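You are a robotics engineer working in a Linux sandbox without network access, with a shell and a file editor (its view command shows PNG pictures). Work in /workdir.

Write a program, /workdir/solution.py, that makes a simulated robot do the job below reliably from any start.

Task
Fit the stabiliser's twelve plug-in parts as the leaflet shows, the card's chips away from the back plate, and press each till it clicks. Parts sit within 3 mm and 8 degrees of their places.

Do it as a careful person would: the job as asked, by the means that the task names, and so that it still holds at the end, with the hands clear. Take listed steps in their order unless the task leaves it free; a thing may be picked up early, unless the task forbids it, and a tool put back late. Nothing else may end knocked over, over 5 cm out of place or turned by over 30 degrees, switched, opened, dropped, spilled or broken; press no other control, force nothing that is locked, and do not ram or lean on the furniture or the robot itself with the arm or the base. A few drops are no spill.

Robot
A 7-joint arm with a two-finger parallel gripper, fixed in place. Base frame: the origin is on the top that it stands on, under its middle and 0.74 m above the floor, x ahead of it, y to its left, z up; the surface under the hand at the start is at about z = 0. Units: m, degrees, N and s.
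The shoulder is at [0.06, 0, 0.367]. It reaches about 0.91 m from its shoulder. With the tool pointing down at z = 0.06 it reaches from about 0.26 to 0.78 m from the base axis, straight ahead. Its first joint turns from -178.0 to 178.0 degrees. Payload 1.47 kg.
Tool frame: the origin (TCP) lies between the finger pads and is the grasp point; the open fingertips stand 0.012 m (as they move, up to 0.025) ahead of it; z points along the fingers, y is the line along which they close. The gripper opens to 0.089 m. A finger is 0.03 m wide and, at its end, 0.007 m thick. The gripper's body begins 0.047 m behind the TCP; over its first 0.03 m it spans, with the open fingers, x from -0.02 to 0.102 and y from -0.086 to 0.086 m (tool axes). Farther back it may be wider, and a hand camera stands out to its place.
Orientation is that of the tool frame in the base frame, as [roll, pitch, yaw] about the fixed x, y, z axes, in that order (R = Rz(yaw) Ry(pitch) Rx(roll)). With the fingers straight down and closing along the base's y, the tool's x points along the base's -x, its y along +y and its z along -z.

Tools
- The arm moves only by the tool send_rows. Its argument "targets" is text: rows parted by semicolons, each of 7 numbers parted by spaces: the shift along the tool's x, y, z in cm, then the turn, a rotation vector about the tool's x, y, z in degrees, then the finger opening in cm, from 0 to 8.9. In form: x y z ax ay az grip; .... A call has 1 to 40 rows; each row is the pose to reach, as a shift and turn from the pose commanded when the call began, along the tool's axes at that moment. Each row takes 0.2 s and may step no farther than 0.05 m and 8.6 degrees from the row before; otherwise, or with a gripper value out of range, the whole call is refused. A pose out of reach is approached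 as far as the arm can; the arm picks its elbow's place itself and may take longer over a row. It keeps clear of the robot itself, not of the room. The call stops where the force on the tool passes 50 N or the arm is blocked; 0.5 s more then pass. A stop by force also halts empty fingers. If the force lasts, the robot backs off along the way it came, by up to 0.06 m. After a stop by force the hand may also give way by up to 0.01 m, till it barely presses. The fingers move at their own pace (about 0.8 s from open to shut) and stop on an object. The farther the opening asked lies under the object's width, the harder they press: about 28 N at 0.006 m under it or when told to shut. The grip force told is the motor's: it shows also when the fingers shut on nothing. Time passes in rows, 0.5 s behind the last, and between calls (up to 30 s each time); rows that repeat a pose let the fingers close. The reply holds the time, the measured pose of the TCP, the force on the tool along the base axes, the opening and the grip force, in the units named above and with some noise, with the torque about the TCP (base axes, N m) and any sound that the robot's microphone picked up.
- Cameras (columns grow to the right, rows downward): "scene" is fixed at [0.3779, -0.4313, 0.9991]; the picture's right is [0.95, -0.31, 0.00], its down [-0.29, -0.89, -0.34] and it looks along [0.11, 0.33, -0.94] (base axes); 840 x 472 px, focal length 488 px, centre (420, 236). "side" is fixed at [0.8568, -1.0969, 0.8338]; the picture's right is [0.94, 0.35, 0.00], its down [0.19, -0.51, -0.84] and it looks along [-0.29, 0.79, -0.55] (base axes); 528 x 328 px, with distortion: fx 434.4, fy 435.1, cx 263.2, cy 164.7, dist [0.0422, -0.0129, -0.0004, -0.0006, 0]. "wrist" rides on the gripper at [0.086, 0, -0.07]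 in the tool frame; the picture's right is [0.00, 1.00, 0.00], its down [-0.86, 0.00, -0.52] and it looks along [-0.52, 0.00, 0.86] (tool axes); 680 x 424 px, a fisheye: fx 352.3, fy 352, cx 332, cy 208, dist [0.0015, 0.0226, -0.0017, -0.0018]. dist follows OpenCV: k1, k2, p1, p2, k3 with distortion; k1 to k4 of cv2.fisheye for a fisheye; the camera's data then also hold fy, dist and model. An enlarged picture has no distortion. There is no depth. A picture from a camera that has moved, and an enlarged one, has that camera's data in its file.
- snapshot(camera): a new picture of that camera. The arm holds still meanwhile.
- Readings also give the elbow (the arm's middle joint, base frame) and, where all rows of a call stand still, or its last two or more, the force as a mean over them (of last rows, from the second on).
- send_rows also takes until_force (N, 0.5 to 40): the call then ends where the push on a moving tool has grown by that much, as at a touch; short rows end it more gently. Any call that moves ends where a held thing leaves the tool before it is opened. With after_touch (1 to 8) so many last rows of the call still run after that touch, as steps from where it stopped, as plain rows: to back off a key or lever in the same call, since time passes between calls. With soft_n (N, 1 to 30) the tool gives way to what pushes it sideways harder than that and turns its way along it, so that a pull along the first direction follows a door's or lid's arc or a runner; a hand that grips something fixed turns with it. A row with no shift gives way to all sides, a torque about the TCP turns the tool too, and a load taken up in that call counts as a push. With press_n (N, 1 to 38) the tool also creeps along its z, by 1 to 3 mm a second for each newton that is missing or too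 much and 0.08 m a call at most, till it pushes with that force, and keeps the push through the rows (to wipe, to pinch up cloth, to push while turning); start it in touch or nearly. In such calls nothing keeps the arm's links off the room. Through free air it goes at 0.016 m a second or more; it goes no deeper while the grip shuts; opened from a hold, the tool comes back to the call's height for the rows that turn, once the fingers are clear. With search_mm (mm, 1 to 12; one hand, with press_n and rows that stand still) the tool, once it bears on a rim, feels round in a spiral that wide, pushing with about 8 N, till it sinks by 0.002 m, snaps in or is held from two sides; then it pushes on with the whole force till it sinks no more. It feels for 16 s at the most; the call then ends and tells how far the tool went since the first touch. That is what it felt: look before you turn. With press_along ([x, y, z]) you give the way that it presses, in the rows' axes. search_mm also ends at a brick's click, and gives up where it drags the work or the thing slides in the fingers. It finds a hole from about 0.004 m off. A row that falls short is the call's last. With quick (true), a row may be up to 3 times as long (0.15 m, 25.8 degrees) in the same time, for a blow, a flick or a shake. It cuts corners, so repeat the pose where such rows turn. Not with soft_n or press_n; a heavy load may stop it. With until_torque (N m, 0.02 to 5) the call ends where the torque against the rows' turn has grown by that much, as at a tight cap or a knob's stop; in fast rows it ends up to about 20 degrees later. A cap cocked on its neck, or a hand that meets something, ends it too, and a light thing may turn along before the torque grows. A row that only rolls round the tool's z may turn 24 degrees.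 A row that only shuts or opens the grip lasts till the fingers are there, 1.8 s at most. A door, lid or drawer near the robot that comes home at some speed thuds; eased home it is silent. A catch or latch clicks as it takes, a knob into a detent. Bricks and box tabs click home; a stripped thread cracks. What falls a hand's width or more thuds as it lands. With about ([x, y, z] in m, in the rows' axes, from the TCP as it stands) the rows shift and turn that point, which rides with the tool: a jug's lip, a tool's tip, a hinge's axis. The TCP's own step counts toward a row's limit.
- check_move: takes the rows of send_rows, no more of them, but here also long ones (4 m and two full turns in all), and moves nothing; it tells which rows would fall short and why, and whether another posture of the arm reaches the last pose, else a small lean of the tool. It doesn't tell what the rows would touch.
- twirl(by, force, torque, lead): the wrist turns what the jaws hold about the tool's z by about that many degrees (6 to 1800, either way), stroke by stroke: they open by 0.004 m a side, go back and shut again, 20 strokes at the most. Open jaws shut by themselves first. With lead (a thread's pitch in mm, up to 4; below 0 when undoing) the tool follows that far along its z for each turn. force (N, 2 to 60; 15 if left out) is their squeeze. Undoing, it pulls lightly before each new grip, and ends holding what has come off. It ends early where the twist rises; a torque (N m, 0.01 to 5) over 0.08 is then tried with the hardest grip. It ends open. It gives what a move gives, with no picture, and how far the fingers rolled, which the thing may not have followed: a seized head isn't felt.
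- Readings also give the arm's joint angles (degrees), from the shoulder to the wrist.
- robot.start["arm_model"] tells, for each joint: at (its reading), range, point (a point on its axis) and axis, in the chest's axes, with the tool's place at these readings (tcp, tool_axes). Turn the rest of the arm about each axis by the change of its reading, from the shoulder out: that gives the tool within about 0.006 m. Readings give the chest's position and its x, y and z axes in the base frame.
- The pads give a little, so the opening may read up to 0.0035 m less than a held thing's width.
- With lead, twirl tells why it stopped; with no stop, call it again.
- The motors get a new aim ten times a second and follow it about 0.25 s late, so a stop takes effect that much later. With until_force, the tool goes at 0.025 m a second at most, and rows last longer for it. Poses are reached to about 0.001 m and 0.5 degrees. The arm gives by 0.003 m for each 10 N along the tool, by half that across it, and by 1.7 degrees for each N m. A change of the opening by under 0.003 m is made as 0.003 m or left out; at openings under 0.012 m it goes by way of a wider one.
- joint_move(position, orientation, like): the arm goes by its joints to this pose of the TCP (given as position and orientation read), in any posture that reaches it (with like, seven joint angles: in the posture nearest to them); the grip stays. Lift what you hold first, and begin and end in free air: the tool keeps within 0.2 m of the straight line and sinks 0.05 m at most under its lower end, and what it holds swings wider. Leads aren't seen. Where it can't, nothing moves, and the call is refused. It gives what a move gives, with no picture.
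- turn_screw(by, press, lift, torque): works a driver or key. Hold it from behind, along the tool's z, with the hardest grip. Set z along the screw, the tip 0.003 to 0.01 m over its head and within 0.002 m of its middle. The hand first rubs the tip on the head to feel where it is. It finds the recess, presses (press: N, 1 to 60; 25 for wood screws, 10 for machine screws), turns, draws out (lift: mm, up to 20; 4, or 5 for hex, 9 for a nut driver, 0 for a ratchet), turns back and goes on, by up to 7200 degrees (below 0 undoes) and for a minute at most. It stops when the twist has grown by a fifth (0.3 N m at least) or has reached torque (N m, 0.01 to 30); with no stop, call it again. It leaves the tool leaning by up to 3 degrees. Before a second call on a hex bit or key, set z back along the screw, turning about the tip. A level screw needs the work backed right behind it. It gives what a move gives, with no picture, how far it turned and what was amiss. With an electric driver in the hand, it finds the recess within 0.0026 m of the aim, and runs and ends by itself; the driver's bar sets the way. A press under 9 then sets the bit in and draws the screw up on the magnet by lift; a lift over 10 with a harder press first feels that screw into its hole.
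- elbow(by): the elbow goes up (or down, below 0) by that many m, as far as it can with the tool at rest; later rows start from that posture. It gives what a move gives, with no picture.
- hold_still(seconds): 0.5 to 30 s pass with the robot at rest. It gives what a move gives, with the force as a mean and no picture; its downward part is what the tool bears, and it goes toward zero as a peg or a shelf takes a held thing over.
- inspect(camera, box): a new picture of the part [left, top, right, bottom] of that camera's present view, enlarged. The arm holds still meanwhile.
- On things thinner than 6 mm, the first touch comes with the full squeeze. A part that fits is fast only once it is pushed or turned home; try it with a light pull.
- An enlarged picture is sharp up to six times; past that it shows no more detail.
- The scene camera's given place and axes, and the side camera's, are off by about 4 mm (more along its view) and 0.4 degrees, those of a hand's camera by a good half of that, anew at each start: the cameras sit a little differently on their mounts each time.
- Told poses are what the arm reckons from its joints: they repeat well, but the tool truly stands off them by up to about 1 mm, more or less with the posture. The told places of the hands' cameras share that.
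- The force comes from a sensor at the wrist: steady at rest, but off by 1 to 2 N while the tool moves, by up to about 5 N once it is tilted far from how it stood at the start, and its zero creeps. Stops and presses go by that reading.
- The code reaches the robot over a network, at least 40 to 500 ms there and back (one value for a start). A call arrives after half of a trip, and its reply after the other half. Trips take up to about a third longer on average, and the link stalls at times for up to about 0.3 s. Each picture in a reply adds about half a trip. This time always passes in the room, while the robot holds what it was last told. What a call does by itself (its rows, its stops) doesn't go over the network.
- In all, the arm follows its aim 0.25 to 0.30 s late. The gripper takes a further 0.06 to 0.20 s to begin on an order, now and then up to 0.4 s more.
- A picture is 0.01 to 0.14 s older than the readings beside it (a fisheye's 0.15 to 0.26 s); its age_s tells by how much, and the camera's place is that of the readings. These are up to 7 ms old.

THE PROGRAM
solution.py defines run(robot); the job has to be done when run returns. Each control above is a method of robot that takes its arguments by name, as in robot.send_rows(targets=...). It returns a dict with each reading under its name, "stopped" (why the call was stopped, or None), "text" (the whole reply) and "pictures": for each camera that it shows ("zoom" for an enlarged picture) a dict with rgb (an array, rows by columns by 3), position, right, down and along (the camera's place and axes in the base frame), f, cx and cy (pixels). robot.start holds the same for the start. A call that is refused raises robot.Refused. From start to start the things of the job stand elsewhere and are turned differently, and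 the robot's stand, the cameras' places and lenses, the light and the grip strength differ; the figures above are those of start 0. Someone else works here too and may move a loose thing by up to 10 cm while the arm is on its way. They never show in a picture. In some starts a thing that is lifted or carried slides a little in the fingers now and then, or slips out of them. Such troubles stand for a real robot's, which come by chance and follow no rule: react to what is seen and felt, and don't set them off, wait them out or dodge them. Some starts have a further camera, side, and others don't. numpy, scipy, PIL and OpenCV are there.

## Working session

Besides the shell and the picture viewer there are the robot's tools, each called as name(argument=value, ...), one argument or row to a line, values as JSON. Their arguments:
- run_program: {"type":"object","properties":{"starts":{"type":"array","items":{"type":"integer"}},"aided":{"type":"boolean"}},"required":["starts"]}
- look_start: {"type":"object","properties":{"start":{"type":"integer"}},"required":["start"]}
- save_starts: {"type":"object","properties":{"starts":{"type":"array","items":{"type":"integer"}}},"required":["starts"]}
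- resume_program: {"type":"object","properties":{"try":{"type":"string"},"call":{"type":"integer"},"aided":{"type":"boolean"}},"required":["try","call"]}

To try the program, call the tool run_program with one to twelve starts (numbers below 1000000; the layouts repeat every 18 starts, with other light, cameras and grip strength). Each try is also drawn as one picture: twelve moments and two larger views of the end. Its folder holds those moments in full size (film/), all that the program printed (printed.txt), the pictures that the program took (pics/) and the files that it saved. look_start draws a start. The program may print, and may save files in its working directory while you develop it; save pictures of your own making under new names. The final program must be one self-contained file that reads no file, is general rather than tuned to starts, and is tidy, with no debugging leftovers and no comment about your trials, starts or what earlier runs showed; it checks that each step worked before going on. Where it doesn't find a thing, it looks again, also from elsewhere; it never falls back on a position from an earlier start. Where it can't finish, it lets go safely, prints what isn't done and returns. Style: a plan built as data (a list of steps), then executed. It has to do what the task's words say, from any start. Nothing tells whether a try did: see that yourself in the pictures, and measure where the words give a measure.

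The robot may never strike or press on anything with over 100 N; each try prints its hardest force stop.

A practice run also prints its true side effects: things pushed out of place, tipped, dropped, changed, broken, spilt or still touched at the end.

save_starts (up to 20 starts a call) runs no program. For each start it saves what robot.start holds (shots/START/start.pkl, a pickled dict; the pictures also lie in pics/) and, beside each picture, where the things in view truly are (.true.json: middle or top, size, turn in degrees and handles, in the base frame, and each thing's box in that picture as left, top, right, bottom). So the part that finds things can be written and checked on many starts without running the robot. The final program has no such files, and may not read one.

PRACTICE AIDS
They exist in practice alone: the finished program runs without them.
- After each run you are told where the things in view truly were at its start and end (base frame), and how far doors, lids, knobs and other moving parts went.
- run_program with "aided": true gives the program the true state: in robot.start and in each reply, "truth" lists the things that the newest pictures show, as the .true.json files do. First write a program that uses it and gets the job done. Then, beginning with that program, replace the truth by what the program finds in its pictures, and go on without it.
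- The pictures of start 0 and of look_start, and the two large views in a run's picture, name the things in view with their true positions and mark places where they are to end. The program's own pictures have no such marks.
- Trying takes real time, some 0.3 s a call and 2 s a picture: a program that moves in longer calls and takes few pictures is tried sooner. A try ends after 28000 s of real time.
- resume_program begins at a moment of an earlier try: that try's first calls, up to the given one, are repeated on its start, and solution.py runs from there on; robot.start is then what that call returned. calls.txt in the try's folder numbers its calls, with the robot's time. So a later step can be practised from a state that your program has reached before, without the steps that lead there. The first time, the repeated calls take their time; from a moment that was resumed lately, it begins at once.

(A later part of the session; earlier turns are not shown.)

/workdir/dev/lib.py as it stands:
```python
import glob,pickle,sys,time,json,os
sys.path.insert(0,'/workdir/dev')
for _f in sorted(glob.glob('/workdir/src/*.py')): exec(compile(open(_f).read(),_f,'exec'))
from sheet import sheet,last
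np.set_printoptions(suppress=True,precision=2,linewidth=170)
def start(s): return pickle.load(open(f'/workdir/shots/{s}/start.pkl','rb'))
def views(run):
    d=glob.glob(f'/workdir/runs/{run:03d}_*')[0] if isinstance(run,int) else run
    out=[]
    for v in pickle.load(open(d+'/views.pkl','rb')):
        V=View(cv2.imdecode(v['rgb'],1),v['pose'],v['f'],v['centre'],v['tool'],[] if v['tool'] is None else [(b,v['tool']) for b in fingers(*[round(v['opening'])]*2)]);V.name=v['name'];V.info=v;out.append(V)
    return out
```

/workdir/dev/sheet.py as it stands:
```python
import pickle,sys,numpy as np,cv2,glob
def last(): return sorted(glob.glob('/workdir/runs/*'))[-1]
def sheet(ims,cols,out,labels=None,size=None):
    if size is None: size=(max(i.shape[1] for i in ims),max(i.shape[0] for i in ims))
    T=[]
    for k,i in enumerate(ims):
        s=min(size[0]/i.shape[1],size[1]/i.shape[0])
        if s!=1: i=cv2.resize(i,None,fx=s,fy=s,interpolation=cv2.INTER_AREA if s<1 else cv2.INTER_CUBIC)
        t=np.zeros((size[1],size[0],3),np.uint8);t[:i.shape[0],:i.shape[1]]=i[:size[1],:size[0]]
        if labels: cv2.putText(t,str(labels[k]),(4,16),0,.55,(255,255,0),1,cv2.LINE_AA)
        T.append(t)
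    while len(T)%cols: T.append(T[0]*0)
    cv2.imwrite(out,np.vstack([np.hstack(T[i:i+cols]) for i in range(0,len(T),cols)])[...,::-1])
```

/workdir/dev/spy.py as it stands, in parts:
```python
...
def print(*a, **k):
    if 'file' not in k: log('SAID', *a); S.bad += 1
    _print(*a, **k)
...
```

```bash
cd /workdir && cat dev/spy.py dev/replay.py dev/t18.py dev/truth.py dev/ed.py
```

```text
# ---- development only: logging and checkpoints around the real program
import pickle, time, traceback, os
LIMIT = 3
LOG = open('log.txt', 'w'); CALLS = open('spy.txt', 'w')
np.set_printoptions(suppress=True, precision=1, linewidth=200)
class S: n = 0; t = 0; truth = None; F = None; views = []; last = None; sightings = []; bad = 0
def log(*a): print(f'{S.n:4d}', *a, file=LOG, flush=True)
class Spy:
    def __init__(self, robot): self._r = robot; self.start = robot.start; self.Refused = robot.Refused
    def __getattr__(self, name):
        def call(**k):
            S.n += 1
            if S.bad > LIMIT or time.time() - S.t > 2000: raise RuntimeError('dev limit')
            try: r = getattr(self._r, name)(**k)
            except self.Refused as e: log('REFUSED', name, e); raise
            if 'truth' in r: S.truth = r['truth']
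            S.last = r
            if 'position' not in r: print(S.n, name, k, file=CALLS, flush=True); return r
            o = {a: b for a, b in k.items() if a not in ('targets', 'press_along', 'position', 'orientation', 'like')}
            line = f"{name} {k['targets'].count(';')+1 if 'targets' in k else ''} {o} t={r.get('time_s')} p={np.array(r['position'])*1000} F={r['wrist_force']} w={r['width']*1000:.1f}/{r['grip_force']} {r.get('heard','')} {str(r['stopped'] or '').split('; the comm')[0]} {r.get('the tool went since the first touch','')}"
            print(S.n, line, file=CALLS, flush=True)
            if 'heard' in r or 'press_n' in k or (r['stopped'] and 'until_force' not in k): log('   *', line[line.index(' F='):].replace('stopped in row 8: it sank and bears again, or is held from two sides', 'sank'))
            return r
        return call
def spy(cls, name, after=None, before=None):
    f = getattr(cls, name)
    def g(self, *a, **k):
        b = before(self, *a, **k) if before else None
        r = f(self, *a, **k)
        if after: after(self, r, b, *a, **k)
        return r
    setattr(cls, name, g)
def true_place(part, near):
    if not S.truth: return ''
    c = [np.array(t['centre']) * 1000 for t in S.truth if t['name'] == part.name or 'cartr' in t['name'] and part.name.endswith('fuse')]
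    return 'truth-est %s' % (min(c, key=lambda p: np.linalg.norm(p - near)) - near) if c else ''
def local(p): return apply(inv(S.F.bench.chassis), p)
_refine = refine
def refine(*a, **k):
    S.sighting = _refine(*a, **k); S.sightings.append(S.sighting); return S.sighting
_identify = identify
def identify(part, views, near, bench):
    s = _identify(part, views, near, bench)
    if views[0].tool is not None: S.ident = getattr(S, 'ident', []) + ['%.2f/%.2f/%.2f' % (s.outline, s.merit, s.cover)]
    return s
def checkpoint(F, part):
    h = F.hand
    pickle.dump(dict(n=S.n, err=h.camera_error, gains=h.gains, told=h.told_mount, arm=h.arm.__dict__, aim=h.aim, grip=h.grip, chassis=F.bench.chassis,
                     lenses={k: {a: (b if a != 'rgb' else np.zeros(b.shape[:2] + (0,))) for a, b in v.items()} for k, v in h.lenses.items()},
                     parts=[(p.pose, p.fitted) for p in F.bench.parts]), open(f'ck{S.n}.pkl', 'wb'))
def _study(self, r, b, part):
    S.bad += not r
    log(' study', r, S.ident, 'at', local(part.place), 'up', (part.pose[2, :3] * 10).round().astype(int), true_place(part, part.place)); S.ident = []
S.ident = []
spy(Eyes, 'locate', before=lambda self, part: (checkpoint(S.F, part), log(part.name.upper(), 'real %d' % (time.time() - S.t)), setattr(S, 'ident', [])))
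spy(Eyes, 'study', _study)
spy(Eyes, 'survey', lambda self, r, b: log(' survey; missing', [p.name for p in self.bench.parts if p.pose is None]))
spy(Eyes, 'sweep', lambda self, r, b: log(' sweep; missing', [p.name for p in self.bench.parts if p.pose is None]))
def _lean(T): return round(np.degrees(np.arccos(np.clip(-T[2, 2], -1, 1))) * np.sign(T[2, 0] + 1e-3))
spy(Planner, 'next_move', lambda self, m, b, p: log(' move', m.kind, 'cost %.1f' % m.cost, 'w', m.width, round(m.take_opening - m.width), round(m.leave_opening - m.width),
    'lean', _lean(p.pose @ m.spin @ m.grasp), _lean(m.target @ m.grasp), 'tip', apply(m.grasp, [0, 0, tip(m.width)])))
spy(Eyes, 'glance', lambda self, r, b, p: log(' glance %.2f' % S.sighting.outline, p.place - b), lambda self, p: p.place)
spy(Fitter, 'pick', lambda self, r, b, p, m: log(' picked %.1f %.0fN' % (self.hand.opening, self.hand.squeeze)))
def _in_hand(self, r, b, p, held):
    m = p.body.middle
    log(' in hand', apply(r, m) - apply(held, m), true_place(p, apply(self.hand.pose @ r, m)))
spy(Hand, 'swing', lambda self, r, b, t, j, *a: log(' swing', r, b.round(), '->', self.joints.round()) if not r or np.abs(j - self.joints).max() > 10 else None, lambda self, *a: self.joints)
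spy(Eyes, 'in_hand', _in_hand, lambda *a: len(S.sightings))
spy(Eyes, 'socket', lambda self, r, b, p, held: log(' socket', untwist(inv(self.bench.chassis) @ r)))
spy(Eyes, 'seated', lambda self, r, b, p, **k: log(' seated', r, '%.2f' % S.sighting.outline, untwist(inv(p.pose) @ S.sighting.pose), true_place(p, p.place)))
spy(Fitter, 'release', before=lambda self, p, o: log(' release; off seat' if np.linalg.norm(local((self.hand.pose @ self.held)[:3, 3]) - p.seat[:3, 3]) < 30 else ' release; at',
    local((self.hand.pose @ self.held)[:3, 3]) - p.seat[:3, 3], self.hand.force))
spy(Fitter, 'confirm', lambda *a: setattr(S, 'bad', 0))
spy(Fitter, 'press_home', before=lambda self, p: log(' press home'))
_print = print
def print(*a, **k):
    if 'file' not in k: log('SAID', *a); S.bad += 1
    _print(*a, **k)
_init = Fitter.__init__
def init(self, robot, parts):
    if RESUME:
        c = pickle.load(open(RESUME, 'rb')); robot.start = dict(robot.start, pictures=c['lenses']); S.n = c['n']
    _init(self, robot, parts); S.F = self
    if RESUME:
        h = self.hand; h.camera_error, h.gains, h.told_mount, h.aim, h.grip = c['err'], c['gains'], c['told'], c['aim'], c['grip']; h.arm.__dict__.update(c['arm'])
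        for p, (T, f) in zip(parts, c['parts']): p.pose, p.fitted = T, f
        self.bench.set_chassis(c['chassis'])
Fitter.__init__ = init
ONLY = None
def lenient(action):
    def f():
        try: action()
        except RuntimeError as e:
            if time.time() - S.t > 2000: raise
            log('GAVE UP'); S.bad = 0; S.F.let_go(action.args[0])
    return f
_plan = make_plan
def make_plan(fitter, parts):
    plan = _plan(fitter, parts)
    if ONLY: plan = plan[:2] + [plan[2 + i] for i in ONLY] + plan[14:]
    if RESUME: plan = [s for s in plan[2:] if not any(p.fitted and p.name in s[0] for p in parts)]
    if ONLY: plan = [(n, lenient(a)) for n, a in plan]
    return plan[:STEPS]
_run = run
def run(robot):
    S.t = time.time(); import signal; signal.alarm(2100)
    try: _run(Spy(robot))
    except Exception as e: log(traceback.format_exc() if 'dev limit' not in str(e) else e); _print(traceback.format_exc()[-200:])
    log('END real %d' % (time.time() - S.t))
from lib import *
from pics import files
import re
class Run:
    def __init__(s,run):
        s.d=glob.glob(f'/workdir/runs/{run}*')[0];s.M=files(run)
        s.cks=sorted(int(re.findall(r'ck(\d+)',f)[0]) for f in glob.glob(s.d+'/ck*.pkl'))
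        s.lines={int(l.split()[0]):l for l in open(s.d+'/spy.txt')}
    def ck(s,call):
        c=[k for k in s.cks if k<call];return pickle.load(open(f'{s.d}/ck{c[-1] if c else s.cks[0]}.pkl','rb'))
    def bench(s,call):
        c=s.ck(call);b=Bench(leaflet_parts())
        for p,(T,f) in zip(b.parts,c['parts']): p.pose,p.fitted=T,f
        b.set_chassis(c['chassis']);return b
    def arm(s):
        a=object.__new__(Arm);a.__dict__.update(s.ck(0)['arm']);return a
    def view(s,call):
        c=s.ck(call);f=s.M[call];j=json.load(open(f[:-3]+'json'));cam='wrist' if 'wrist' in s.lines[call] else 'scene'
        told=camera_pose(j);v=View(balanced(cv2.imread(f)[...,::-1],c['gains'][cam]),told@c['err'][cam],j['f'],np.array([j['cx'],j['cy']]))
        if cam=='wrist':
            k=call
            while ' w=' not in s.lines.get(k,' w=89/'): k-=1
            w=round(float(re.findall(r' w=([-\d.]+)/',s.lines.get(k,' w=89/'))[0]))
            v.tool=told@inv(c["told"]);k2=call
            while " p=[" not in s.lines[k2]: k2-=1
            v.tool[:3,3]=[float(x) for x in re.findall(r" p=\[([^\]]*)\]",s.lines[k2])[0].split()];v.pose=v.tool@c["told"]@c["err"]["wrist"];v.robot=[(b,v.tool) for b in fingers(w,w)]
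        return v
def overlay(v,body,T,things=()):
    im=np.clip(v.rgb,0,255).astype('u1').copy();e=visible_edges(v,body,T,things,.5)
    for p,k in zip(e.pixels,e.kinds): cv2.circle(im,tuple(map(int,p)),1,((255,0,255),(0,255,255),(255,255,0))[k],-1)
    return im
def part_of(b,name): return [p for p in b.parts if p.name==name][0]
from replay import *
R=Run('023_start19');arm=R.arm();b=R.bench(46)
for p in b.parts: p.pose=None
P=Planner(arm,b);t0=time.time()
for p in b.parts:
    if p.name in('blue relay','orange relay','rear fuse','front fuse','control card'): p.pose=b.chassis@p.seat;p.fitted=True;continue
    out=[]
    for yaw in (-45,32):
      for roll in (0,90):
        p.pose=P.set_down(p,[turn(Z,yaw)@turn(Y,-90)@turn(Z,roll)])[0];P.last_move=None
        try: m=P.next_move(p);out.append('%s %.1f'%(m.kind,m.cost))
        except Trouble: out.append('none')
    p.pose=P.set_down(p,[turn(X,180)])[0];seq=[]
    for k in range(5):
        try: m=P.next_move(p);seq.append('%s %.1f'%(m.kind,m.cost));p.pose=m.target
        except Trouble: seq.append('none');break
        if m.kind=='seat':break
    print(p.name,out,'upside down:',seq,round(time.time()-t0));t0=time.time()
    p.pose=b.chassis@p.seat;p.fitted=True
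import json,numpy as np,glob,sys
def load(s):
    T={}
    for f in sorted(glob.glob(f'shots/{s}/pics/*.true.json')):
        for t in json.load(open(f))['things']:
            T[(t['name'],tuple(t['centre']))]=t
    return list(T.values())
def frame(T):
    for t in T:
        if t['name']=='stabiliser chassis': return np.array(t['centre'])*[1,1,0],np.radians(t['yaw'])
    for t in T:
        if t['name']=='control card':
            a=np.radians(t['yaw']);R=Rz(a)
            return np.array(t['centre'])*[1,1,0]-R@[.19,.054,0],a
def Rz(a): return np.array([[np.cos(a),-np.sin(a),0],[np.sin(a),np.cos(a),0],[0,0,1]])
if __name__=='__main__':
  for s in map(int,sys.argv[1:]):
    T=load(s);c,a=frame(T);R=Rz(a)
    print('START',s,'chassis',c,np.degrees(a).round(1), 'robot in chassis frame',(R.T@(-c))[:2].round(3))
    for t in sorted(T,key=lambda t:t['name']):
        if 'stabiliser' in t['name'] and 'leaf' not in t['name'] or 'cartridge' in t['name'] : continue
        p=R.T@(np.array(t['centre'])-c)
        print(f"  {t['name']:18s} {p[0]*1000:5.0f} {p[1]*1000:5.0f} {p[2]*1000:3.0f} yaw {(t['yaw']-np.degrees(a)+180)%360-180:4.0f} tilt {t['tilt']:3d} r={np.hypot(*t['centre'][:2]):.2f}")
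def sub(f,a,b,n=1):
    f='/workdir/src/'+[x for x in __import__('os').listdir('/workdir/src') if x.startswith(f)][0]
    s=open(f).read();assert s.count(a)>=1,(f,a);open(f,'w').write(s.replace(a,b) if n==0 else s.replace(a,b,n))
def between(f,a,b,new):
    f='/workdir/src/'+[x for x in __import__('os').listdir('/workdir/src') if x.startswith(f)][0]
    s=open(f).read();i=s.index(a);j=s.index(b,i) if b else len(s);open(f,'w').write(s[:i]+new+s[j:])
```

```bash
cd /workdir/dev && sed -n '/^ 229/,$p' ../runs/024_start24*/log.txt | head -30; sed -n '/^ 341/,$p' ../runs/024_start34*/log.txt | head -20; sed -n '/^  4[0-9] BLUE/,/ORANGE/p' ../runs/024_start33*/log.txt; cd ..; python3 dev/truth.py 24 34; cat dev/pics.py dev/lib.py
```

```text
 229  seated True 0.83 [ 0.2  0.1 -0.9  0.   0.3  0. ] truth-est [-0.2  0.1  0.1]
 229 REAR FUSE real 193
 236  study True ['0.75/1.04/0.80', '0.69/0.99/0.58'] at [-254.9  -31.8   22.9] up [ 0  0 10] truth-est [-0.1  0.2  0.1]
 236 SAID rear fuse: the fingers cannot get at it
 238 REAR FUSE real 205
 245  study True ['0.69/0.99/0.60', '0.71/1.01/0.58'] at [-255.   -31.7   22.9] up [ 0  0 10] truth-est [-0.1  0.3  0.1]
 245 SAID rear fuse: the fingers cannot get at it
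 255  survey; missing []
 255 REAR FUSE real 223
 262  study True ['0.80/1.09/0.79', '0.72/1.02/0.59'] at [-255.   -31.9   22.9] up [ 0  0 10] truth-est [-0.2  0.2  0.1]
 262 SAID rear fuse: the fingers cannot get at it
 273  survey; missing []
 273 REAR FUSE real 245
 280  study True ['0.78/1.08/0.81', '0.70/0.99/0.56'] at [-254.9  -31.8   22.9] up [ 0  0 10] truth-est [0.  0.2 0.1]
 280 SAID rear fuse: the fingers cannot get at it
 281 dev limit
 281 END real 258
 341  seated True 0.85 [ 0.1  0.7  1.3 -0.7 -0.4  0.3] truth-est [-0.3  1.8 -0.3]
 341 GREEN LINK BLOCK real 268
 347  study True ['0.85/0.99/0.63', '0.88/1.03/0.45'] at [127.  155.4  11.4] up [  0   0 -10] truth-est [-0.6  0.5  0.5]
 347 SAID green link block: the fingers cannot get at it
 349 GREEN LINK BLOCK real 280
 355  study True ['0.72/0.91/0.43', '0.88/1.03/0.45'] at [127.  155.4  11.4] up [  0   0 -10] truth-est [-0.6  0.5  0.5]
 355 SAID green link block: the fingers cannot get at it
 365  survey; missing []
 365 GREEN LINK BLOCK real 295
 371  study True ['0.84/0.98/0.63', '0.88/1.02/0.45'] at [126.9 155.6  11.4] up [  0   0 -10] truth-est [-0.5  0.4  0.5]
 371 SAID green link block: the fingers cannot get at it
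 381  survey; missing []
 381 GREEN LINK BLOCK real 312
 387  study True ['0.84/0.97/0.62', '0.86/1.01/0.45'] at [126.9 155.4  11.4] up [  0   0 -10] truth-est [-0.4  0.5  0.5]
 387 SAID green link block: the fingers cannot get at it
 388 dev limit
 388 END real 322
  48 BLUE RELAY real 67
  56  study True ['0.95/1.08/0.90', '0.91/1.06/0.78'] at [-270.8   65.    21.6] up [-10   0   0] truth-est [-0.4 -0.5  0.5]
  56  move upright cost 6.5 w 28 16 16 lean 55 -35 tip [ 4.3 -0.  14.6]
  61  glance 0.96 [-0.1  0.2 -0.2]
  66  picked 28.1 28N
  68 REFUSED joint_move it found no way there; nothing moved
  69  swing False [ 29.  54.   2. 142. -66. -58. -18.] -> [ 29.  54.   2. 142. -66. -58. -19.]
  74  release; at [  85.3 -253.4  -26.4] [ 0.  -0.6  0.9]
  76 BLUE RELAY real 87
  82  study True ['0.96/1.15/0.70', '0.96/1.14/0.70'] at [  -0.9 -249.4   18.9] up [ 0  0 10] truth-est [-0.2  0.1 -0. ]
  82  move seat cost 0.2 w 21 16 16 lean 0 0 tip [-0.   0.  12.5]
  85  glance 0.96 [-0.2  0.2 -0.4]
  90  picked 20.9 28N
  94  in hand [ 0.2 -0.   0.2] truth-est [-0.4 -0.2  0.5]
  95  socket [-0.6  0.5 -0.5 -0.  -0.  -0. ]
  98    *  F=[13.8, -4.5, 6.3] w=20.9/28.1   [-0.0011, -0.0007, -0.0022]
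  99    *  F=[15.2, -3.0, 1.5] w=20.9/27.7   
 100    *  F=[13.9, -3.2, 23.7] w=20.9/27.4 snap  
 101    *  F=[16.8, 0.5, -5.8] w=20.9/28.3   
 101  release; off seat [-1.2  1.1 -0.3] [16.8  0.5 -5.8]
 103 SAID blue relay: the arm fell short of its aim
 105 BLUE RELAY real 113
 114  study True ['0.50/0.76/0.60', '0.91/0.78/0.67', '0.90/0.85/0.68'] at [-88.1   4.6  46.6] up [ 2  0 10] truth-est [-0.2 -0.7 -0.7]
 114  move seat cost 0.2 w 21 16 16 lean 9 0 tip [ 0.  -0.  12.5]
 118  glance 0.95 [ 0.3 -0.1 -0.4]
 125    *  F=[-0.1, -0.7, -0.2] w=20.9/27.4 pop  
 125  picked 20.9 27N
 128  in hand [0. 0. 0.] truth-est [-0.6 -0.5 -0.1]
 129  socket [-0.9  0.5 -0.3 -0.  -0.   0. ]
 132    *  F=[0.1, -0.8, 1.0] w=20.9/28.3 snap sank [-0.0001, 0.0, -0.0058]
 132  release; off seat [-1.   0.6 -0.4] [ 0.1 -0.8  1. ]
 136  seated True 0.95 [-0.8  0.1 -1.3 -0.5 -0.4  0.2] truth-est [-1.8  0.2 -0.1]
 136 ORANGE RELAY real 141
START 24 chassis [ 0.51  -0.272  0.   ] -180.0 robot in chassis frame [ 0.51  -0.272]
  black relay         -210     1  22 yaw  -96 tilt  90 r=0.77
  blue relay             7  -126  22 yaw   29 tilt  90 r=0.52
  control card         190    54  34 yaw    0 tilt   1 r=0.46
  fuse cover          -153  -160  23 yaw  130 tilt   0 r=0.67
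  green link block    -158     1  18 yaw   46 tilt  90 r=0.72
  grey link block      277    96  18 yaw   73 tilt  90 r=0.44
  heat sink            225   112  16 yaw   24 tilt  90 r=0.48
  orange relay        -232  -161  22 yaw  -92 tilt  90 r=0.75
  pilot lamp            62  -126  19 yaw   84 tilt  90 r=0.47
  trimmer cap          140  -161  19 yaw  164 tilt   0 r=0.39
START 34 chassis [0.49  0.272 0.   ] 0.0 robot in chassis frame [-0.49  -0.272]
  black relay         -157    43  22 yaw   97 tilt  90 r=0.46
  blue relay          -283    75  22 yaw   11 tilt  90 r=0.40
  control card         190    54  34 yaw    0 tilt   1 r=0.75
  fuse cover          -169  -115  23 yaw   31 tilt   0 r=0.36
  green link block     128   154  12 yaw  179 tilt 180 r=0.75
  grey link block      244   115  18 yaw -159 tilt  90 r=0.83
  heat sink            130  -129  16 yaw   40 tilt  90 r=0.64
  orange relay         -79  -124  22 yaw   49 tilt  90 r=0.44
  pilot lamp           259    17  19 yaw   69 tilt  90 r=0.80
  trimmer cap          239   -43  19 yaw  107 tilt   0 r=0.76
"""pics.py RUN call call ... : sheet of the pictures taken at those calls"""
import sys,glob,cv2,re
sys.path.insert(0,'/workdir/dev')
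from sheet import sheet
def files(run):
    d=glob.glob(f'/workdir/runs/{run}*')[0]
    calls=[int(l.split()[0]) for l in open(d+'/spy.txt') if ' inspect ' in l]
    F=sorted(glob.glob(d+'/pics/*_zoom.png'),key=lambda f:int(re.findall(r'(\d+)_zoom',f)[0]))
    return dict(zip(calls,F[len(F)-len(calls):] if len(F)>len(calls) else F))
if __name__=='__main__':
    M=files(sys.argv[1]);C=[int(c) for c in sys.argv[2:]]
    if len(C)==2 and C[1]<0: C=[c for c in M if C[0]<=c<=-C[1]]
    sheet([cv2.imread(M[c])[...,::-1] for c in C],min(len(C),4),'/workdir/dev/out.png',C,(380,340))
import glob,pickle,sys,time,json,os
sys.path.insert(0,'/workdir/dev')
for _f in sorted(glob.glob('/workdir/src/*.py')): exec(compile(open(_f).read(),_f,'exec'))
from sheet import sheet,last
np.set_printoptions(suppress=True,precision=2,linewidth=170)
def start(s): return pickle.load(open(f'/workdir/shots/{s}/start.pkl','rb'))
def views(run):
    d=glob.glob(f'/workdir/runs/{run:03d}_*')[0] if isinstance(run,int) else run
    out=[]
    for v in pickle.load(open(d+'/views.pkl','rb')):
        V=View(cv2.imdecode(v['rgb'],1),v['pose'],v['f'],v['centre'],v['tool'],[] if v['tool'] is None else [(b,v['tool']) for b in fingers(*[round(v['opening'])]*2)]);V.name=v['name'];V.info=v;out.append(V)
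    return out
```

```bash
cd /workdir && for i in $(seq 0 17); do python3 dev/truth.py $i | head -1; done
```

```text
START 0 chassis [ 0.539 -0.083  0.   ] -45.0 robot in chassis frame [-0.44  -0.322]
START 1 chassis [ 0.539 -0.154  0.   ] -45.0 robot in chassis frame [-0.49  -0.272]
START 2 chassis [0.39  0.322 0.   ] 0.0 robot in chassis frame [-0.39  -0.322]
START 3 chassis [0.44  0.272 0.   ] 0.0 robot in chassis frame [-0.44  -0.272]
START 4 chassis [0.49  0.272 0.   ] 0.0 robot in chassis frame [-0.49  -0.272]
START 5 chassis [0.49  0.272 0.   ] 0.0 robot in chassis frame [-0.49  -0.272]
START 6 chassis [ 0.51  -0.272  0.   ] 180.0 robot in chassis frame [ 0.51  -0.272]
START 7 chassis [0.482 0.239 0.   ] -135.0 robot in chassis frame [ 0.51  -0.172]
START 8 chassis [0.49  0.272 0.   ] 0.0 robot in chassis frame [-0.49  -0.272]
START 9 chassis [0.49  0.222 0.   ] 0.0 robot in chassis frame [-0.49  -0.222]
START 10 chassis [0.44  0.322 0.   ] 0.0 robot in chassis frame [-0.44  -0.322]
START 11 chassis [ 0.539 -0.083  0.   ] -45.0 robot in chassis frame [-0.44  -0.322]
START 12 chassis [0.44  0.272 0.   ] 0.0 robot in chassis frame [-0.44  -0.272]
START 13 chassis [0.44  0.322 0.   ] 0.0 robot in chassis frame [-0.44  -0.322]
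START 14 chassis [0.44  0.272 0.   ] 0.0 robot in chassis frame [-0.44  -0.272]
START 15 chassis [0.49  0.322 0.   ] 0.0 robot in chassis frame [-0.49  -0.322]
START 16 chassis [0.49  0.272 0.   ] 0.0 robot in chassis frame [-0.49  -0.272]
START 17 chassis [0.39  0.322 0.   ] 0.0 robot in chassis frame [-0.39  -0.322]
```

```bash
cd /workdir/dev && sed -n '/^95 /,/^106 /p' ../runs/024_start33*/spy.txt | cut -c1-260; python3 pics.py 024_start33 94 95 108 111 114; python3 pics.py 024_start34 344 347 >/dev/null; cp out.png out2.png; python3 pics.py 024_start33 94 95 108 111 114
```

```text
95 inspect {'camera': 'wrist', 'box': [188, 65, 476, 346]}
96 send_rows 3 {'until_force': 5} t=166.7 p=[405.1 326.5  73.3] F=[0.4, -0.8, 0.0] w=20.9/27.9   
97 send_rows 10 {'until_force': 9} t=169.0 p=[405.4 327.2  68.6] F=[0.0, -0.7, 1.2] w=20.9/27.7  stopped in row 9: the force on the tool changed by as much as was asked 
98 send_rows 8 {'press_n': 24, 'search_mm': 4} t=186.3 p=[404.4 326.3  66.5] F=[13.8, -4.5, 6.3] w=20.9/28.1   [-0.0011, -0.0007, -0.0022]
99 send_rows 5 {'press_n': 1} t=187.9 p=[404.1 326.3  66.5] F=[15.2, -3.0, 1.5] w=20.9/27.7   
100 send_rows 8 {'press_n': 26} t=190.3 p=[403.8 326.8  63.5] F=[13.9, -3.2, 23.7] w=20.9/27.4 snap  
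101 send_rows 5 {'press_n': 1} t=191.9 p=[403.7 326.9  63.6] F=[16.8, 0.5, -5.8] w=20.9/28.3   
102 send_rows 2 {} t=193.8 p=[403.8 326.9  63.6] F=[0.1, -0.4, 0.0] w=36.7/0.0   
103 send_rows 5 {} t=195.5 p=[392.7 328.3 107.5] F=[0.4, -0.6, 0.1] w=36.7/0.0   
104 send_rows 2 {} t=196.8 p=[392.7 328.3 107.5] F=[0.0, -0.7, -0.2] w=42.7/0.1   
105 send_rows 2 {} t=197.8 p=[392.7 328.1 117.6] F=[-0.1, -0.6, 0.0] w=42.7/0.0   
106 send_rows 2 {} t=199.5 p=[402.8 354.2 141.5] F=[0.0, -0.9, 0.2] w=88.8/0.0   
```

View /workdir/dev/out.png

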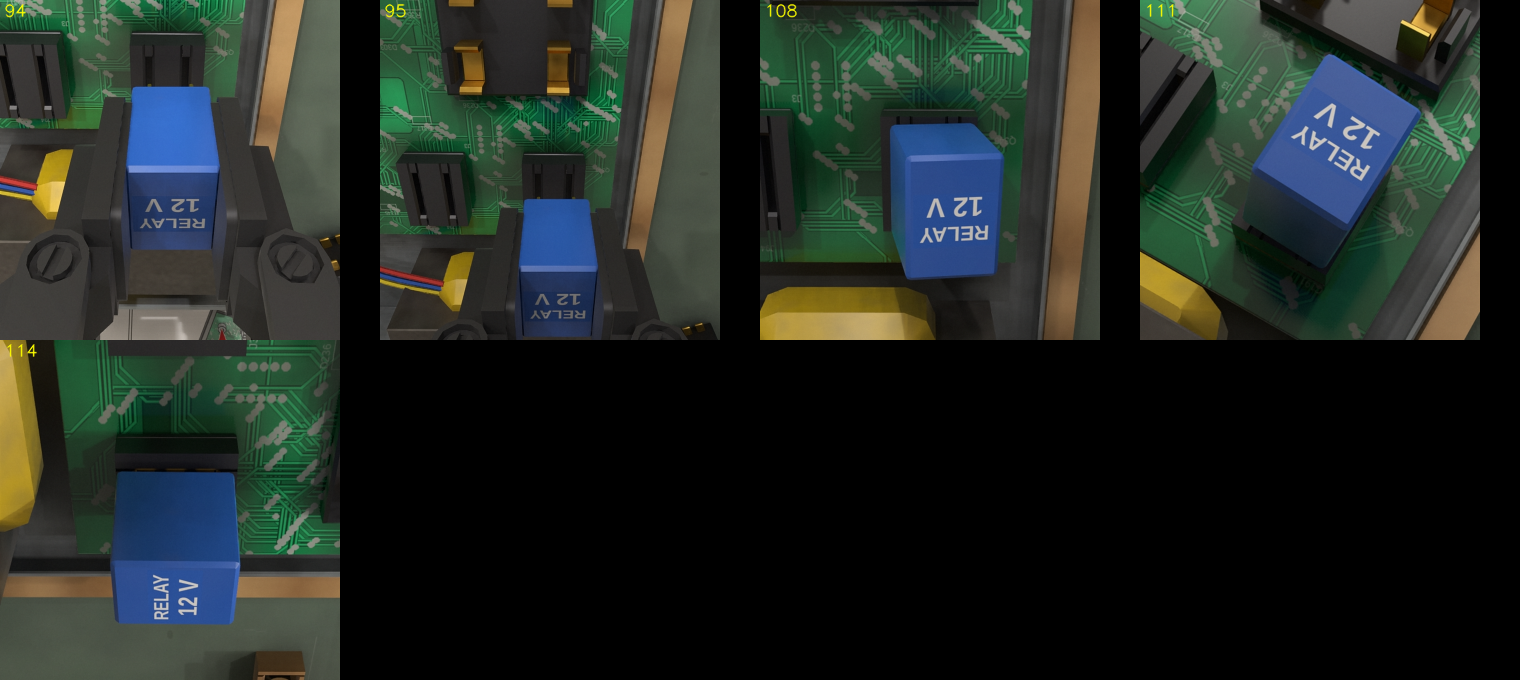

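View /workdir/dev/out2.png

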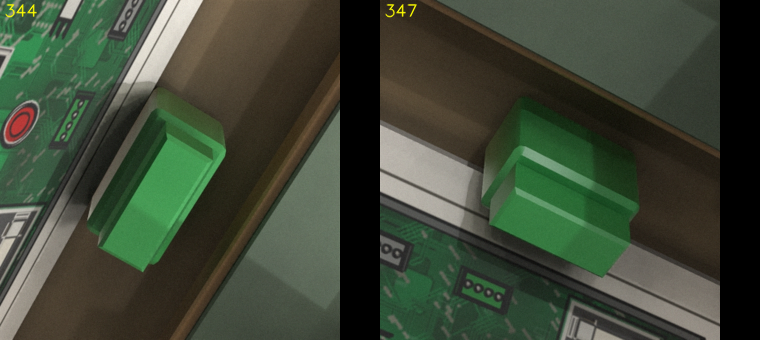

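```bash
cd /workdir/runs && ls 024_start33*/ | head -20; grep -n -E '^ *(9[6-9]|10[0-5])\b' 024_start33*/calls.txt | cut -c1-420; grep -h "search_mm" 02[34]*/spy.txt | cut -c1-230 | head -40
```

```text
calls.txt
ck105.pkl
ck136.pkl
ck164.pkl
ck194.pkl
ck216.pkl
ck240.pkl
ck260.pkl
ck300.pkl
ck329.pkl
ck363.pkl
ck400.pkl
ck429.pkl
ck450.pkl
ck479.pkl
ck48.pkl
ck511.pkl
ck536.pkl
ck558.pkl
ck591.pkl
96:96 169.0 s send_rows
97:97 186.3 s send_rows
98:98 187.9 s send_rows
99:99 190.3 s send_rows
100:100 191.9 s send_rows
101:101 193.8 s send_rows
102:102 195.5 s send_rows
103:103 196.8 s send_rows
104:104 197.8 s send_rows
105:105 199.5 s send_rows
97 send_rows 8 {'press_n': 24, 'search_mm': 4} t=200.0 p=[481.  -20.2  66.5] F=[-0.4, -0.9, 8.5] w=20.9/27.6   [-0.0007, -0.0003, -0.0021]
157 send_rows 8 {'press_n': 24, 'search_mm': 4} t=323.5 p=[514.4 -54.1  66.3] F=[4.2, 5.9, 6.7] w=20.9/27.7   [-0.0008, -0.0004, -0.002]
227 send_rows 8 {'press_n': 24, 'search_mm': 4} t=470.7 p=[549.8 -85.5  65.3] F=[0.4, 0.3, 0.6] w=20.9/27.6 snap stopped in row 8: it sank and bears again, or is held from two sides [0.0006, 0.0001, -0.0046]
293 send_rows 8 {'press_n': 24, 'search_mm': 4} t=592.9 p=[433.3 -86.6  60.7] F=[0.0, 0.3, 1.0] w=37.9/27.6 snap stopped in row 8: it sank and bears again, or is held from two sides [-0.0012, 0.0009, -0.0042]
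355 send_rows 8 {'press_n': 24, 'search_mm': 4} t=701.5 p=[ 597.2 -126.    77.1] F=[-0.8, 0.4, 0.9] w=1.9/24.1 snap stopped in row 8: it sank and bears again, or is held from two sides [-0.0004, 0.0014, -0.005]
430 send_rows 8 {'press_n': 24, 'search_mm': 4} t=841.5 p=[ 485.2 -131.4   58.9] F=[1.0, -0.9, 0.5] w=12.7/27.8 snap stopped in row 8: it sank and bears again, or is held from two sides [-0.0007, -0.0001, -0.0056]
660 send_rows 8 {'press_n': 24, 'search_mm': 4} t=1260.5 p=[ 506.9 -104.    58.4] F=[1.0, 0.2, 0.5] w=16.1/28.0 snap stopped in row 8: it sank and bears again, or is held from two sides [-0.0004, 0.0002, -0.0064]
101 send_rows 8 {'press_n': 24, 'search_mm': 4} t=180.5 p=[481.8 -90.9  63.2] F=[-0.3, 0.3, 1.2] w=20.7/23.7 snap stopped in row 8: it sank and bears again, or is held from two sides [-0.0004, -0.0005, -0.0064]
162 send_rows 8 {'press_n': 24, 'search_mm': 4} t=295.4 p=[ 514.2 -125.2   66.5] F=[3.4, 3.0, 5.7] w=20.7/23.9   [-0.0004, -0.0002, -0.0021]
290 send_rows 8 {'press_n': 24, 'search_mm': 4} t=515.6 p=[ 548.7 -157.8   68.4] F=[-0.4, 0.7, 1.2] w=27.9/23.9 snap stopped in row 8: it sank and bears again, or is held from two sides [0.0002, 0.0, -0.0059]
417 send_rows 8 {'press_n': 24, 'search_mm': 4} t=713.0 p=[ 597.  -197.1   76.5] F=[-0.9, 0.2, 1.0] w=2.1/20.7 snap stopped in row 8: it sank and bears again, or is held from two sides [0.0001, 0.0003, -0.0052]
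96 send_rows 8 {'press_n': 24, 'search_mm': 4} t=173.4 p=[ 595.2 -276.3   63.8] F=[-1.1, -0.1, 0.7] w=20.7/27.5 snap stopped in row 8: it sank and bears again, or is held from two sides [0.0003, 0.0001, -0.0061]
146 send_rows 8 {'press_n': 24, 'search_mm': 4} t=261.5 p=[ 548.2 -276.    62.4] F=[-0.8, -0.1, 1.3] w=20.7/27.5 snap stopped in row 8: it sank and bears again, or is held from two sides [0.0, 0.0002, -0.006]
101 send_rows 8 {'press_n': 24, 'search_mm': 4} t=193.5 p=[403.5 227.5  63.7] F=[-0.1, -0.2, 1.2] w=20.8/27.7 snap stopped in row 8: it sank and bears again, or is held from two sides [0.0, 0.0001, -0.0058]
268 send_rows 8 {'press_n': 24, 'search_mm': 4} t=526.4 p=[497.8 227.1  63.3] F=[0.0, -0.5, 0.5] w=20.8/27.7 snap stopped in row 8: it sank and bears again, or is held from two sides [0.0001, 0.0006, -0.0057]
459 send_rows 8 {'press_n': 24, 'search_mm': 4} t=861.5 p=[483.7 150.9  59.4] F=[0.7, -0.1, 0.7] w=12.8/27.7 snap stopped in row 8: it sank and bears again, or is held from two sides [-0.0002, -0.0002, -0.0053]
98 send_rows 8 {'press_n': 24, 'search_mm': 4} t=186.3 p=[404.4 326.3  66.5] F=[13.8, -4.5, 6.3] w=20.9/28.1   [-0.0011, -0.0007, -0.0022]
132 send_rows 8 {'press_n': 24, 'search_mm': 4} t=246.4 p=[404.5 326.3  63.3] F=[0.1, -0.8, 1.0] w=20.9/28.3 snap stopped in row 8: it sank and bears again, or is held from two sides [-0.0001, 0.0, -0.0058]
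190 send_rows 8 {'press_n': 24, 'search_mm': 4} t=345.4 p=[451.9 326.5  63.4] F=[-0.2, -0.8, 1.3] w=20.9/28.6 snap stopped in row 8: it sank and bears again, or is held from two sides [-0.0001, 0.0001, -0.0055]
296 send_rows 8 {'press_n': 24, 'search_mm': 4} t=538.5 p=[498.9 326.1  64.3] F=[0.3, -0.6, 0.3] w=20.9/27.5 snap stopped in row 8: it sank and bears again, or is held from two sides [0.0, -0.0013, -0.0062]
425 send_rows 8 {'press_n': 24, 'search_mm': 4} t=743.8 p=[559.2 332.3  78.8] F=[-1.5, -1.4, 1.0] w=1.9/24.0 snap stopped in row 8: it sank and bears again, or is held from two sides [0.0001, -0.0003, -0.0058]
107 send_rows 8 {'press_n': 24, 'search_mm': 4} t=198.4 p=[405.6 274.8  63.4] F=[-0.3, -0.3, 0.6] w=20.8/28.0 snap stopped in row 8: it sank and bears again, or is held from two sides [0.0001, -0.0003, -0.0061]
171 send_rows 8 {'press_n': 24, 'search_mm': 4} t=313.4 p=[452.6 275.3  63.6] F=[0.4, -0.3, 0.9] w=20.8/27.5 snap stopped in row 8: it sank and bears again, or is held from two sides [-0.0002, -0.0007, -0.0062]
222 send_rows 8 {'press_n': 24, 'search_mm': 4} t=407.6 p=[499.6 275.8  63.1] F=[0.1, 0.0, 0.4] w=20.8/27.5 snap stopped in row 8: it sank and bears again, or is held from two sides [0.0001, -0.0005, -0.0064]
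337 send_rows 8 {'press_n': 24, 'search_mm': 4} t=577.0 p=[561.9 281.4  78.2] F=[-0.5, -0.1, 1.1] w=1.9/23.4 snap stopped in row 8: it sank and bears again, or is held from two sides [-0.0006, -0.0001, -0.0055]
```

```bash
cd /workdir && ls -d runs/024*; head -5 runs/024_start33*/calls.txt; cat > solution.py <<'E'
def run(robot):
    f=open('log.txt','w')
    def show(n,r): print(n, r['text'][:900].replace('\n',' | '),'\n',file=f,flush=True)
    show('start',robot.start)
    still=lambda n,g=0: ';'.join([f'0 0 0 0 0 0 {g}']*n)
    show('search',robot.send_rows(targets=still(8),press_n=24,search_mm=4))
    show('hold',robot.hold_still(seconds=0.5))
    show('still',robot.send_rows(targets=still(3)))
    show('soft',robot.send_rows(targets=still(5),soft_n=3))
    show('press',robot.send_rows(targets=still(8),press_n=26))
    show('ease',robot.send_rows(targets=still(5),press_n=1))
    show('open',robot.send_rows(targets=still(2,3.7)))
    show('up',robot.send_rows(targets='0 0 -0.1 0 0 0 3.7;0 0 -0.2 0 0 0 3.7'))
    show('up',robot.send_rows(targets='0 0 -1 0 0 0 3.7;0 0 -2 0 0 0 3.7'))
E
```

```text
runs/024_start24
runs/024_start27
runs/024_start33
runs/024_start34
1 0.1 s inspect
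2 5.6 s send_rows
3 9.4 s send_rows
4 11.2 s joint_move
5 12.3 s hold_still
```

resume_program(
  try="024_start33",
  call=96,
)

```text
start 33: the program ran to its end; ended at 186 s after 9 calls; force stops 0; side effects: none; picture: runs/025_start33/film.png
truly, at the start (base frame, m): blue relay middle [0.219, 0.386, 0.022], turned 105.0 degrees; orange relay middle [0.257, 0.442, 0.022], turned 52.0 degrees; black relay middle [0.319, 0.446, 0.022], turned 45.0 degrees; cartridge fuse middle [0.305, 0.29, 0.023], turned 0.0 degrees; cartridge fuse middle [0.235, 0.29, 0.023], turned 0.0 degrees; fuse cover middle [0.322, 0.204, 0.023], turned 0.0 degrees; control card middle [0.68, 0.376, 0.034], turned 0.0 degrees; green link block middle [0.698, 0.452, 0.018], turned 140.0 degrees; grey link block middle [0.646, 0.128, 0.012], turned 37.0 degrees; pilot lamp middle [0.382, 0.198, 0.019], turned 174.0 degrees; heat sink middle [0.592, 0.195, 0.016], turned -176.0 degrees; trimmer cap middle [0.65, 0.217, 0.019], turned -46.0 degrees; stabiliser job board middle [0.49, 0.31, 0.011], turned 0.0 degrees; stabiliser chassis middle [0.49, 0.322, 0.036], turned 0.0 degrees
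truly, at the end (base frame, m): blue relay middle [0.405, 0.326, 0.045], turned 0.0 degrees; orange relay middle [0.257, 0.442, 0.022], turned 50.0 degrees; black relay middle [0.319, 0.446, 0.022], turned 45.0 degrees; cartridge fuse middle [0.305, 0.29, 0.023], turned 0.0 degrees; cartridge fuse middle [0.235, 0.29, 0.023], turned 0.0 degrees; fuse cover middle [0.322, 0.204, 0.023], turned 0.0 degrees; control card middle [0.68, 0.376, 0.034], turned 0.0 degrees; green link block middle [0.698, 0.452, 0.018], turned 140.0 degrees; grey link block middle [0.646, 0.128, 0.012], turned 37.0 degrees; pilot lamp middle [0.379, 0.196, 0.019], turned -143.0 degrees; heat sink middle [0.592, 0.195, 0.016], turned -176.0 degrees; trimmer cap middle [0.65, 0.217, 0.019], turned -46.0 degrees; stabiliser chassis middle [0.49, 0.322, 0.036], turned 0.0 degrees; stabiliser job board middle [0.49, 0.31, 0.011], turned 0.0 degrees; stabiliser leaflet middle [0.49, 0.58, 0.133], turned 0.0 degrees
```

```bash
cd /workdir && cut -c1-700 runs/025_start33/log.txt
```

```text
start time_s: 168.7 | position: [0.4055, 0.3272, 0.0691] | orientation: [180.0, -0.2, -89.5] | wrist_force: [-0.3, -0.8, 1.2] | wrist_torque: [0.11, 0.02, 0.0] | width: 0.0209 | grip_force: 27.5 | joint angles: [38.6, 29.5, 4.5, 126.4, -5.8, 24.5, 137.3] | elbow: [0.2061, 0.1211, 0.5959] | joints allow a turn about the tool's z of: [80.0, -350.0] | chest position: [-0.0, -0.0002, 0.3672] | chest axes: [[1.0, 0.0, 0.0], [0.0, 1.0, 0.0], [0.0, 0.0, 1.0]] | stopped in row 8: the force on the tool changed by as much as was asked; the commanded pose now lies on the row's line, as far along as the tool got 

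search time_s: 174.0 | position: [0.4054, 0.3273, 0.0634] | orientation: [-180.0, -0.1, -90.4] | wrist_force: [0.0, -0.3, 0.9] | mean force: [-1.04, -2.11, 9.59] | wrist_torque: [0.15, -0.05, -0.03] | width: 0.0209 | grip_force: 27.6 | joint angles: [39.1, 30.3, 4.0, 126.3, -5.2, 23.6, 137.7] | elbow: [0.2079, 0.125, 0.5929] | joints allow a turn about the tool's z of: [80.0, -350.0] | the tool went since the first touch: [0.0, 0.0002, -0.0057] | chest position: [-0.0, -0.0002, 0.3672] | chest axes: [[1.0, 0.0, 0.0], [0.0, 1.0, 0.0], [0.0, 0.0, 1.0]] | heard: snap | stopped in row 8: it sank and bears again, or is held from two sides; the commanded pose is now the measured one 

hold time_s: 175.1 | position: [0.4054, 0.3273, 0.0634] | orientation: [-180.0, -0.1, -90.4] | wrist_force: [0.1, -0.5, 0.3] | mean force: [-0.1, -0.4, 0.73] | wrist_torque: [0.12, -0.03, 0.03] | width: 0.0209 | grip_force: 27.6 | joint angles: [39.0, 30.3, 4.0, 126.2, -5.2, 23.6, 137.7] | elbow: [0.2079, 0.125, 0.5929] | chest position: [-0.0, -0.0002, 0.3672] | chest axes: [[1.0, 0.0, 0.0], [0.0, 1.0, 0.0], [0.0, 0.0, 1.0]] 

still time_s: 176.3 | position: [0.4054, 0.3273, 0.0634] | orientation: [-180.0, -0.1, -90.4] | wrist_force: [0.0, -0.5, 0.6] | mean force: [-0.13, -0.57, 0.57] | wrist_torque: [0.09, -0.05, 0.02] | width: 0.0209 | grip_force: 27.4 | joint angles: [39.1, 30.4, 4.0, 126.2, -5.2, 23.7, 137.7] | elbow: [0.2079, 0.125, 0.5929] | joints allow a turn about the tool's z of: [80.0, -350.0] | chest position: [-0.0, -0.0002, 0.3672] | chest axes: [[1.0, 0.0, 0.0], [0.0, 1.0, 0.0], [0.0, 0.0, 1.0]] 

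soft time_s: 178.0 | position: [0.4054, 0.3273, 0.0634] | orientation: [-180.0, -0.1, -90.4] | wrist_force: [-0.2, -0.6, 0.3] | mean force: [-0.15, -0.62, 0.54] | wrist_torque: [0.12, -0.04, -0.05] | width: 0.0209 | grip_force: 28.1 | joint angles: [39.1, 30.4, 4.0, 126.2, -5.2, 23.7, 137.7] | elbow: [0.2079, 0.125, 0.5929] | joints allow a turn about the tool's z of: [80.0, -350.0] | chest position: [-0.0, -0.0002, 0.3672] | chest axes: [[1.0, 0.0, 0.0], [0.0, 1.0, 0.0], [0.0, 0.0, 1.0]] 

press time_s: 180.3 | position: [0.4057, 0.3274, 0.0634] | orientation: [179.9, -0.2, -90.4] | wrist_force: [-8.9, -9.1, 26.5] | mean force: [-7.84, -8.18, 23.34] | wrist_torque: [-0.04, 0.27, -0.01] | width: 0.0209 | grip_force: 27.9 | joint angles: [39.1, 30.5, 3.9, 126.0, -5.1, 23.9, 137.6] | elbow: [0.2079, 0.125, 0.5929] | joints allow a turn about the tool's z of: [80.0, -350.0] | chest position: [-0.0001, -0.0003, 0.3672] | chest axes: [[1.0, 0.0, 0.0003], [0.0, 1.0, 0.0003], [-0.0003, -0.0003, 1.0]] 

ease time_s: 181.9 | position: [0.4055, 0.3274, 0.0634] | orientation: [-180.0, -0.1, -90.4] | wrist_force: [-0.7, -1.6, 2.8] | mean force: [-0.92, -1.5, 3.02] | wrist_torque: [0.07, 0.02, 0.09] | width: 0.0209 | grip_force: 27.7 | joint angles: [39.3, 30.4, 3.8, 126.2, -5.0, 23.7, 137.5] | elbow: [0.207, 0.1251, 0.593] | joints allow a turn about the tool's z of: [80.0, -350.0] | chest position: [-0.0, -0.0002, 0.3672] | chest axes: [[1.0, 0.0, 0.0], [0.0, 1.0, 0.0], [0.0, 0.0, 1.0]] 

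open time_s: 183.4 | position: [0.4054, 0.3276, 0.0617] | orientation: [-180.0, -0.1, -90.4] | wrist_force: [-0.1, -0.7, 0.2] | mean force: [-0.19, -0.92, 1.07] | wrist_torque: [0.11, -0.01, 0.0] | width: 0.0367 | grip_force: 0.1 | joint angles: [39.3, 30.6, 3.7, 126.2, -5.0, 23.5, 137.6] | elbow: [0.208, 0.1259, 0.593] | joints allow a turn about the tool's z of: [80.0, -350.0] | chest position: [-0.0, -0.0002, 0.3672] | chest axes: [[1.0, 0.0, 0.0], [0.0, 1.0, 0.0], [0.0, 0.0, 1.0]] 

up time_s: 184.4 | position: [0.4054, 0.3275, 0.064] | orientation: [-180.0, -0.1, -90.4] | wrist_force: [0.0, -0.7, 0.1] | wrist_torque: [0.11, 0.0, 0.0] | width: 0.0367 | grip_force: 0.0 | joint angles: [39.3, 30.2, 3.8, 126.3, -5.0, 23.7, 137.5] | elbow: [0.2069, 0.1249, 0.5941] | joints allow a turn about the tool's z of: [80.0, -350.0] | chest position: [-0.0, -0.0002, 0.3672] | chest axes: [[1.0, 0.0, 0.0], [0.0, 1.0, 0.0], [0.0, 0.0, 1.0]] 

up time_s: 185.5 | position: [0.406, 0.3277, 0.0836] | orientation: [-180.0, -0.1, -90.4] | wrist_force: [0.0, -0.6, 0.1] | wrist_torque: [0.1, 0.0, 0.0] | width: 0.0367 | grip_force: 0.1 | joint angles: [39.1, 27.2, 4.1, 126.7, -4.4, 26.3, 137.1] | elbow: [0.1979, 0.117, 0.6039] | joints allow a turn about the tool's z of: [80.0, -350.0] | chest position: [-0.0, -0.0002, 0.3672] | chest axes: [[1.0, 0.0, 0.0], [0.0, 1.0, 0.0], [0.0, 0.0, 1.0]] 
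```

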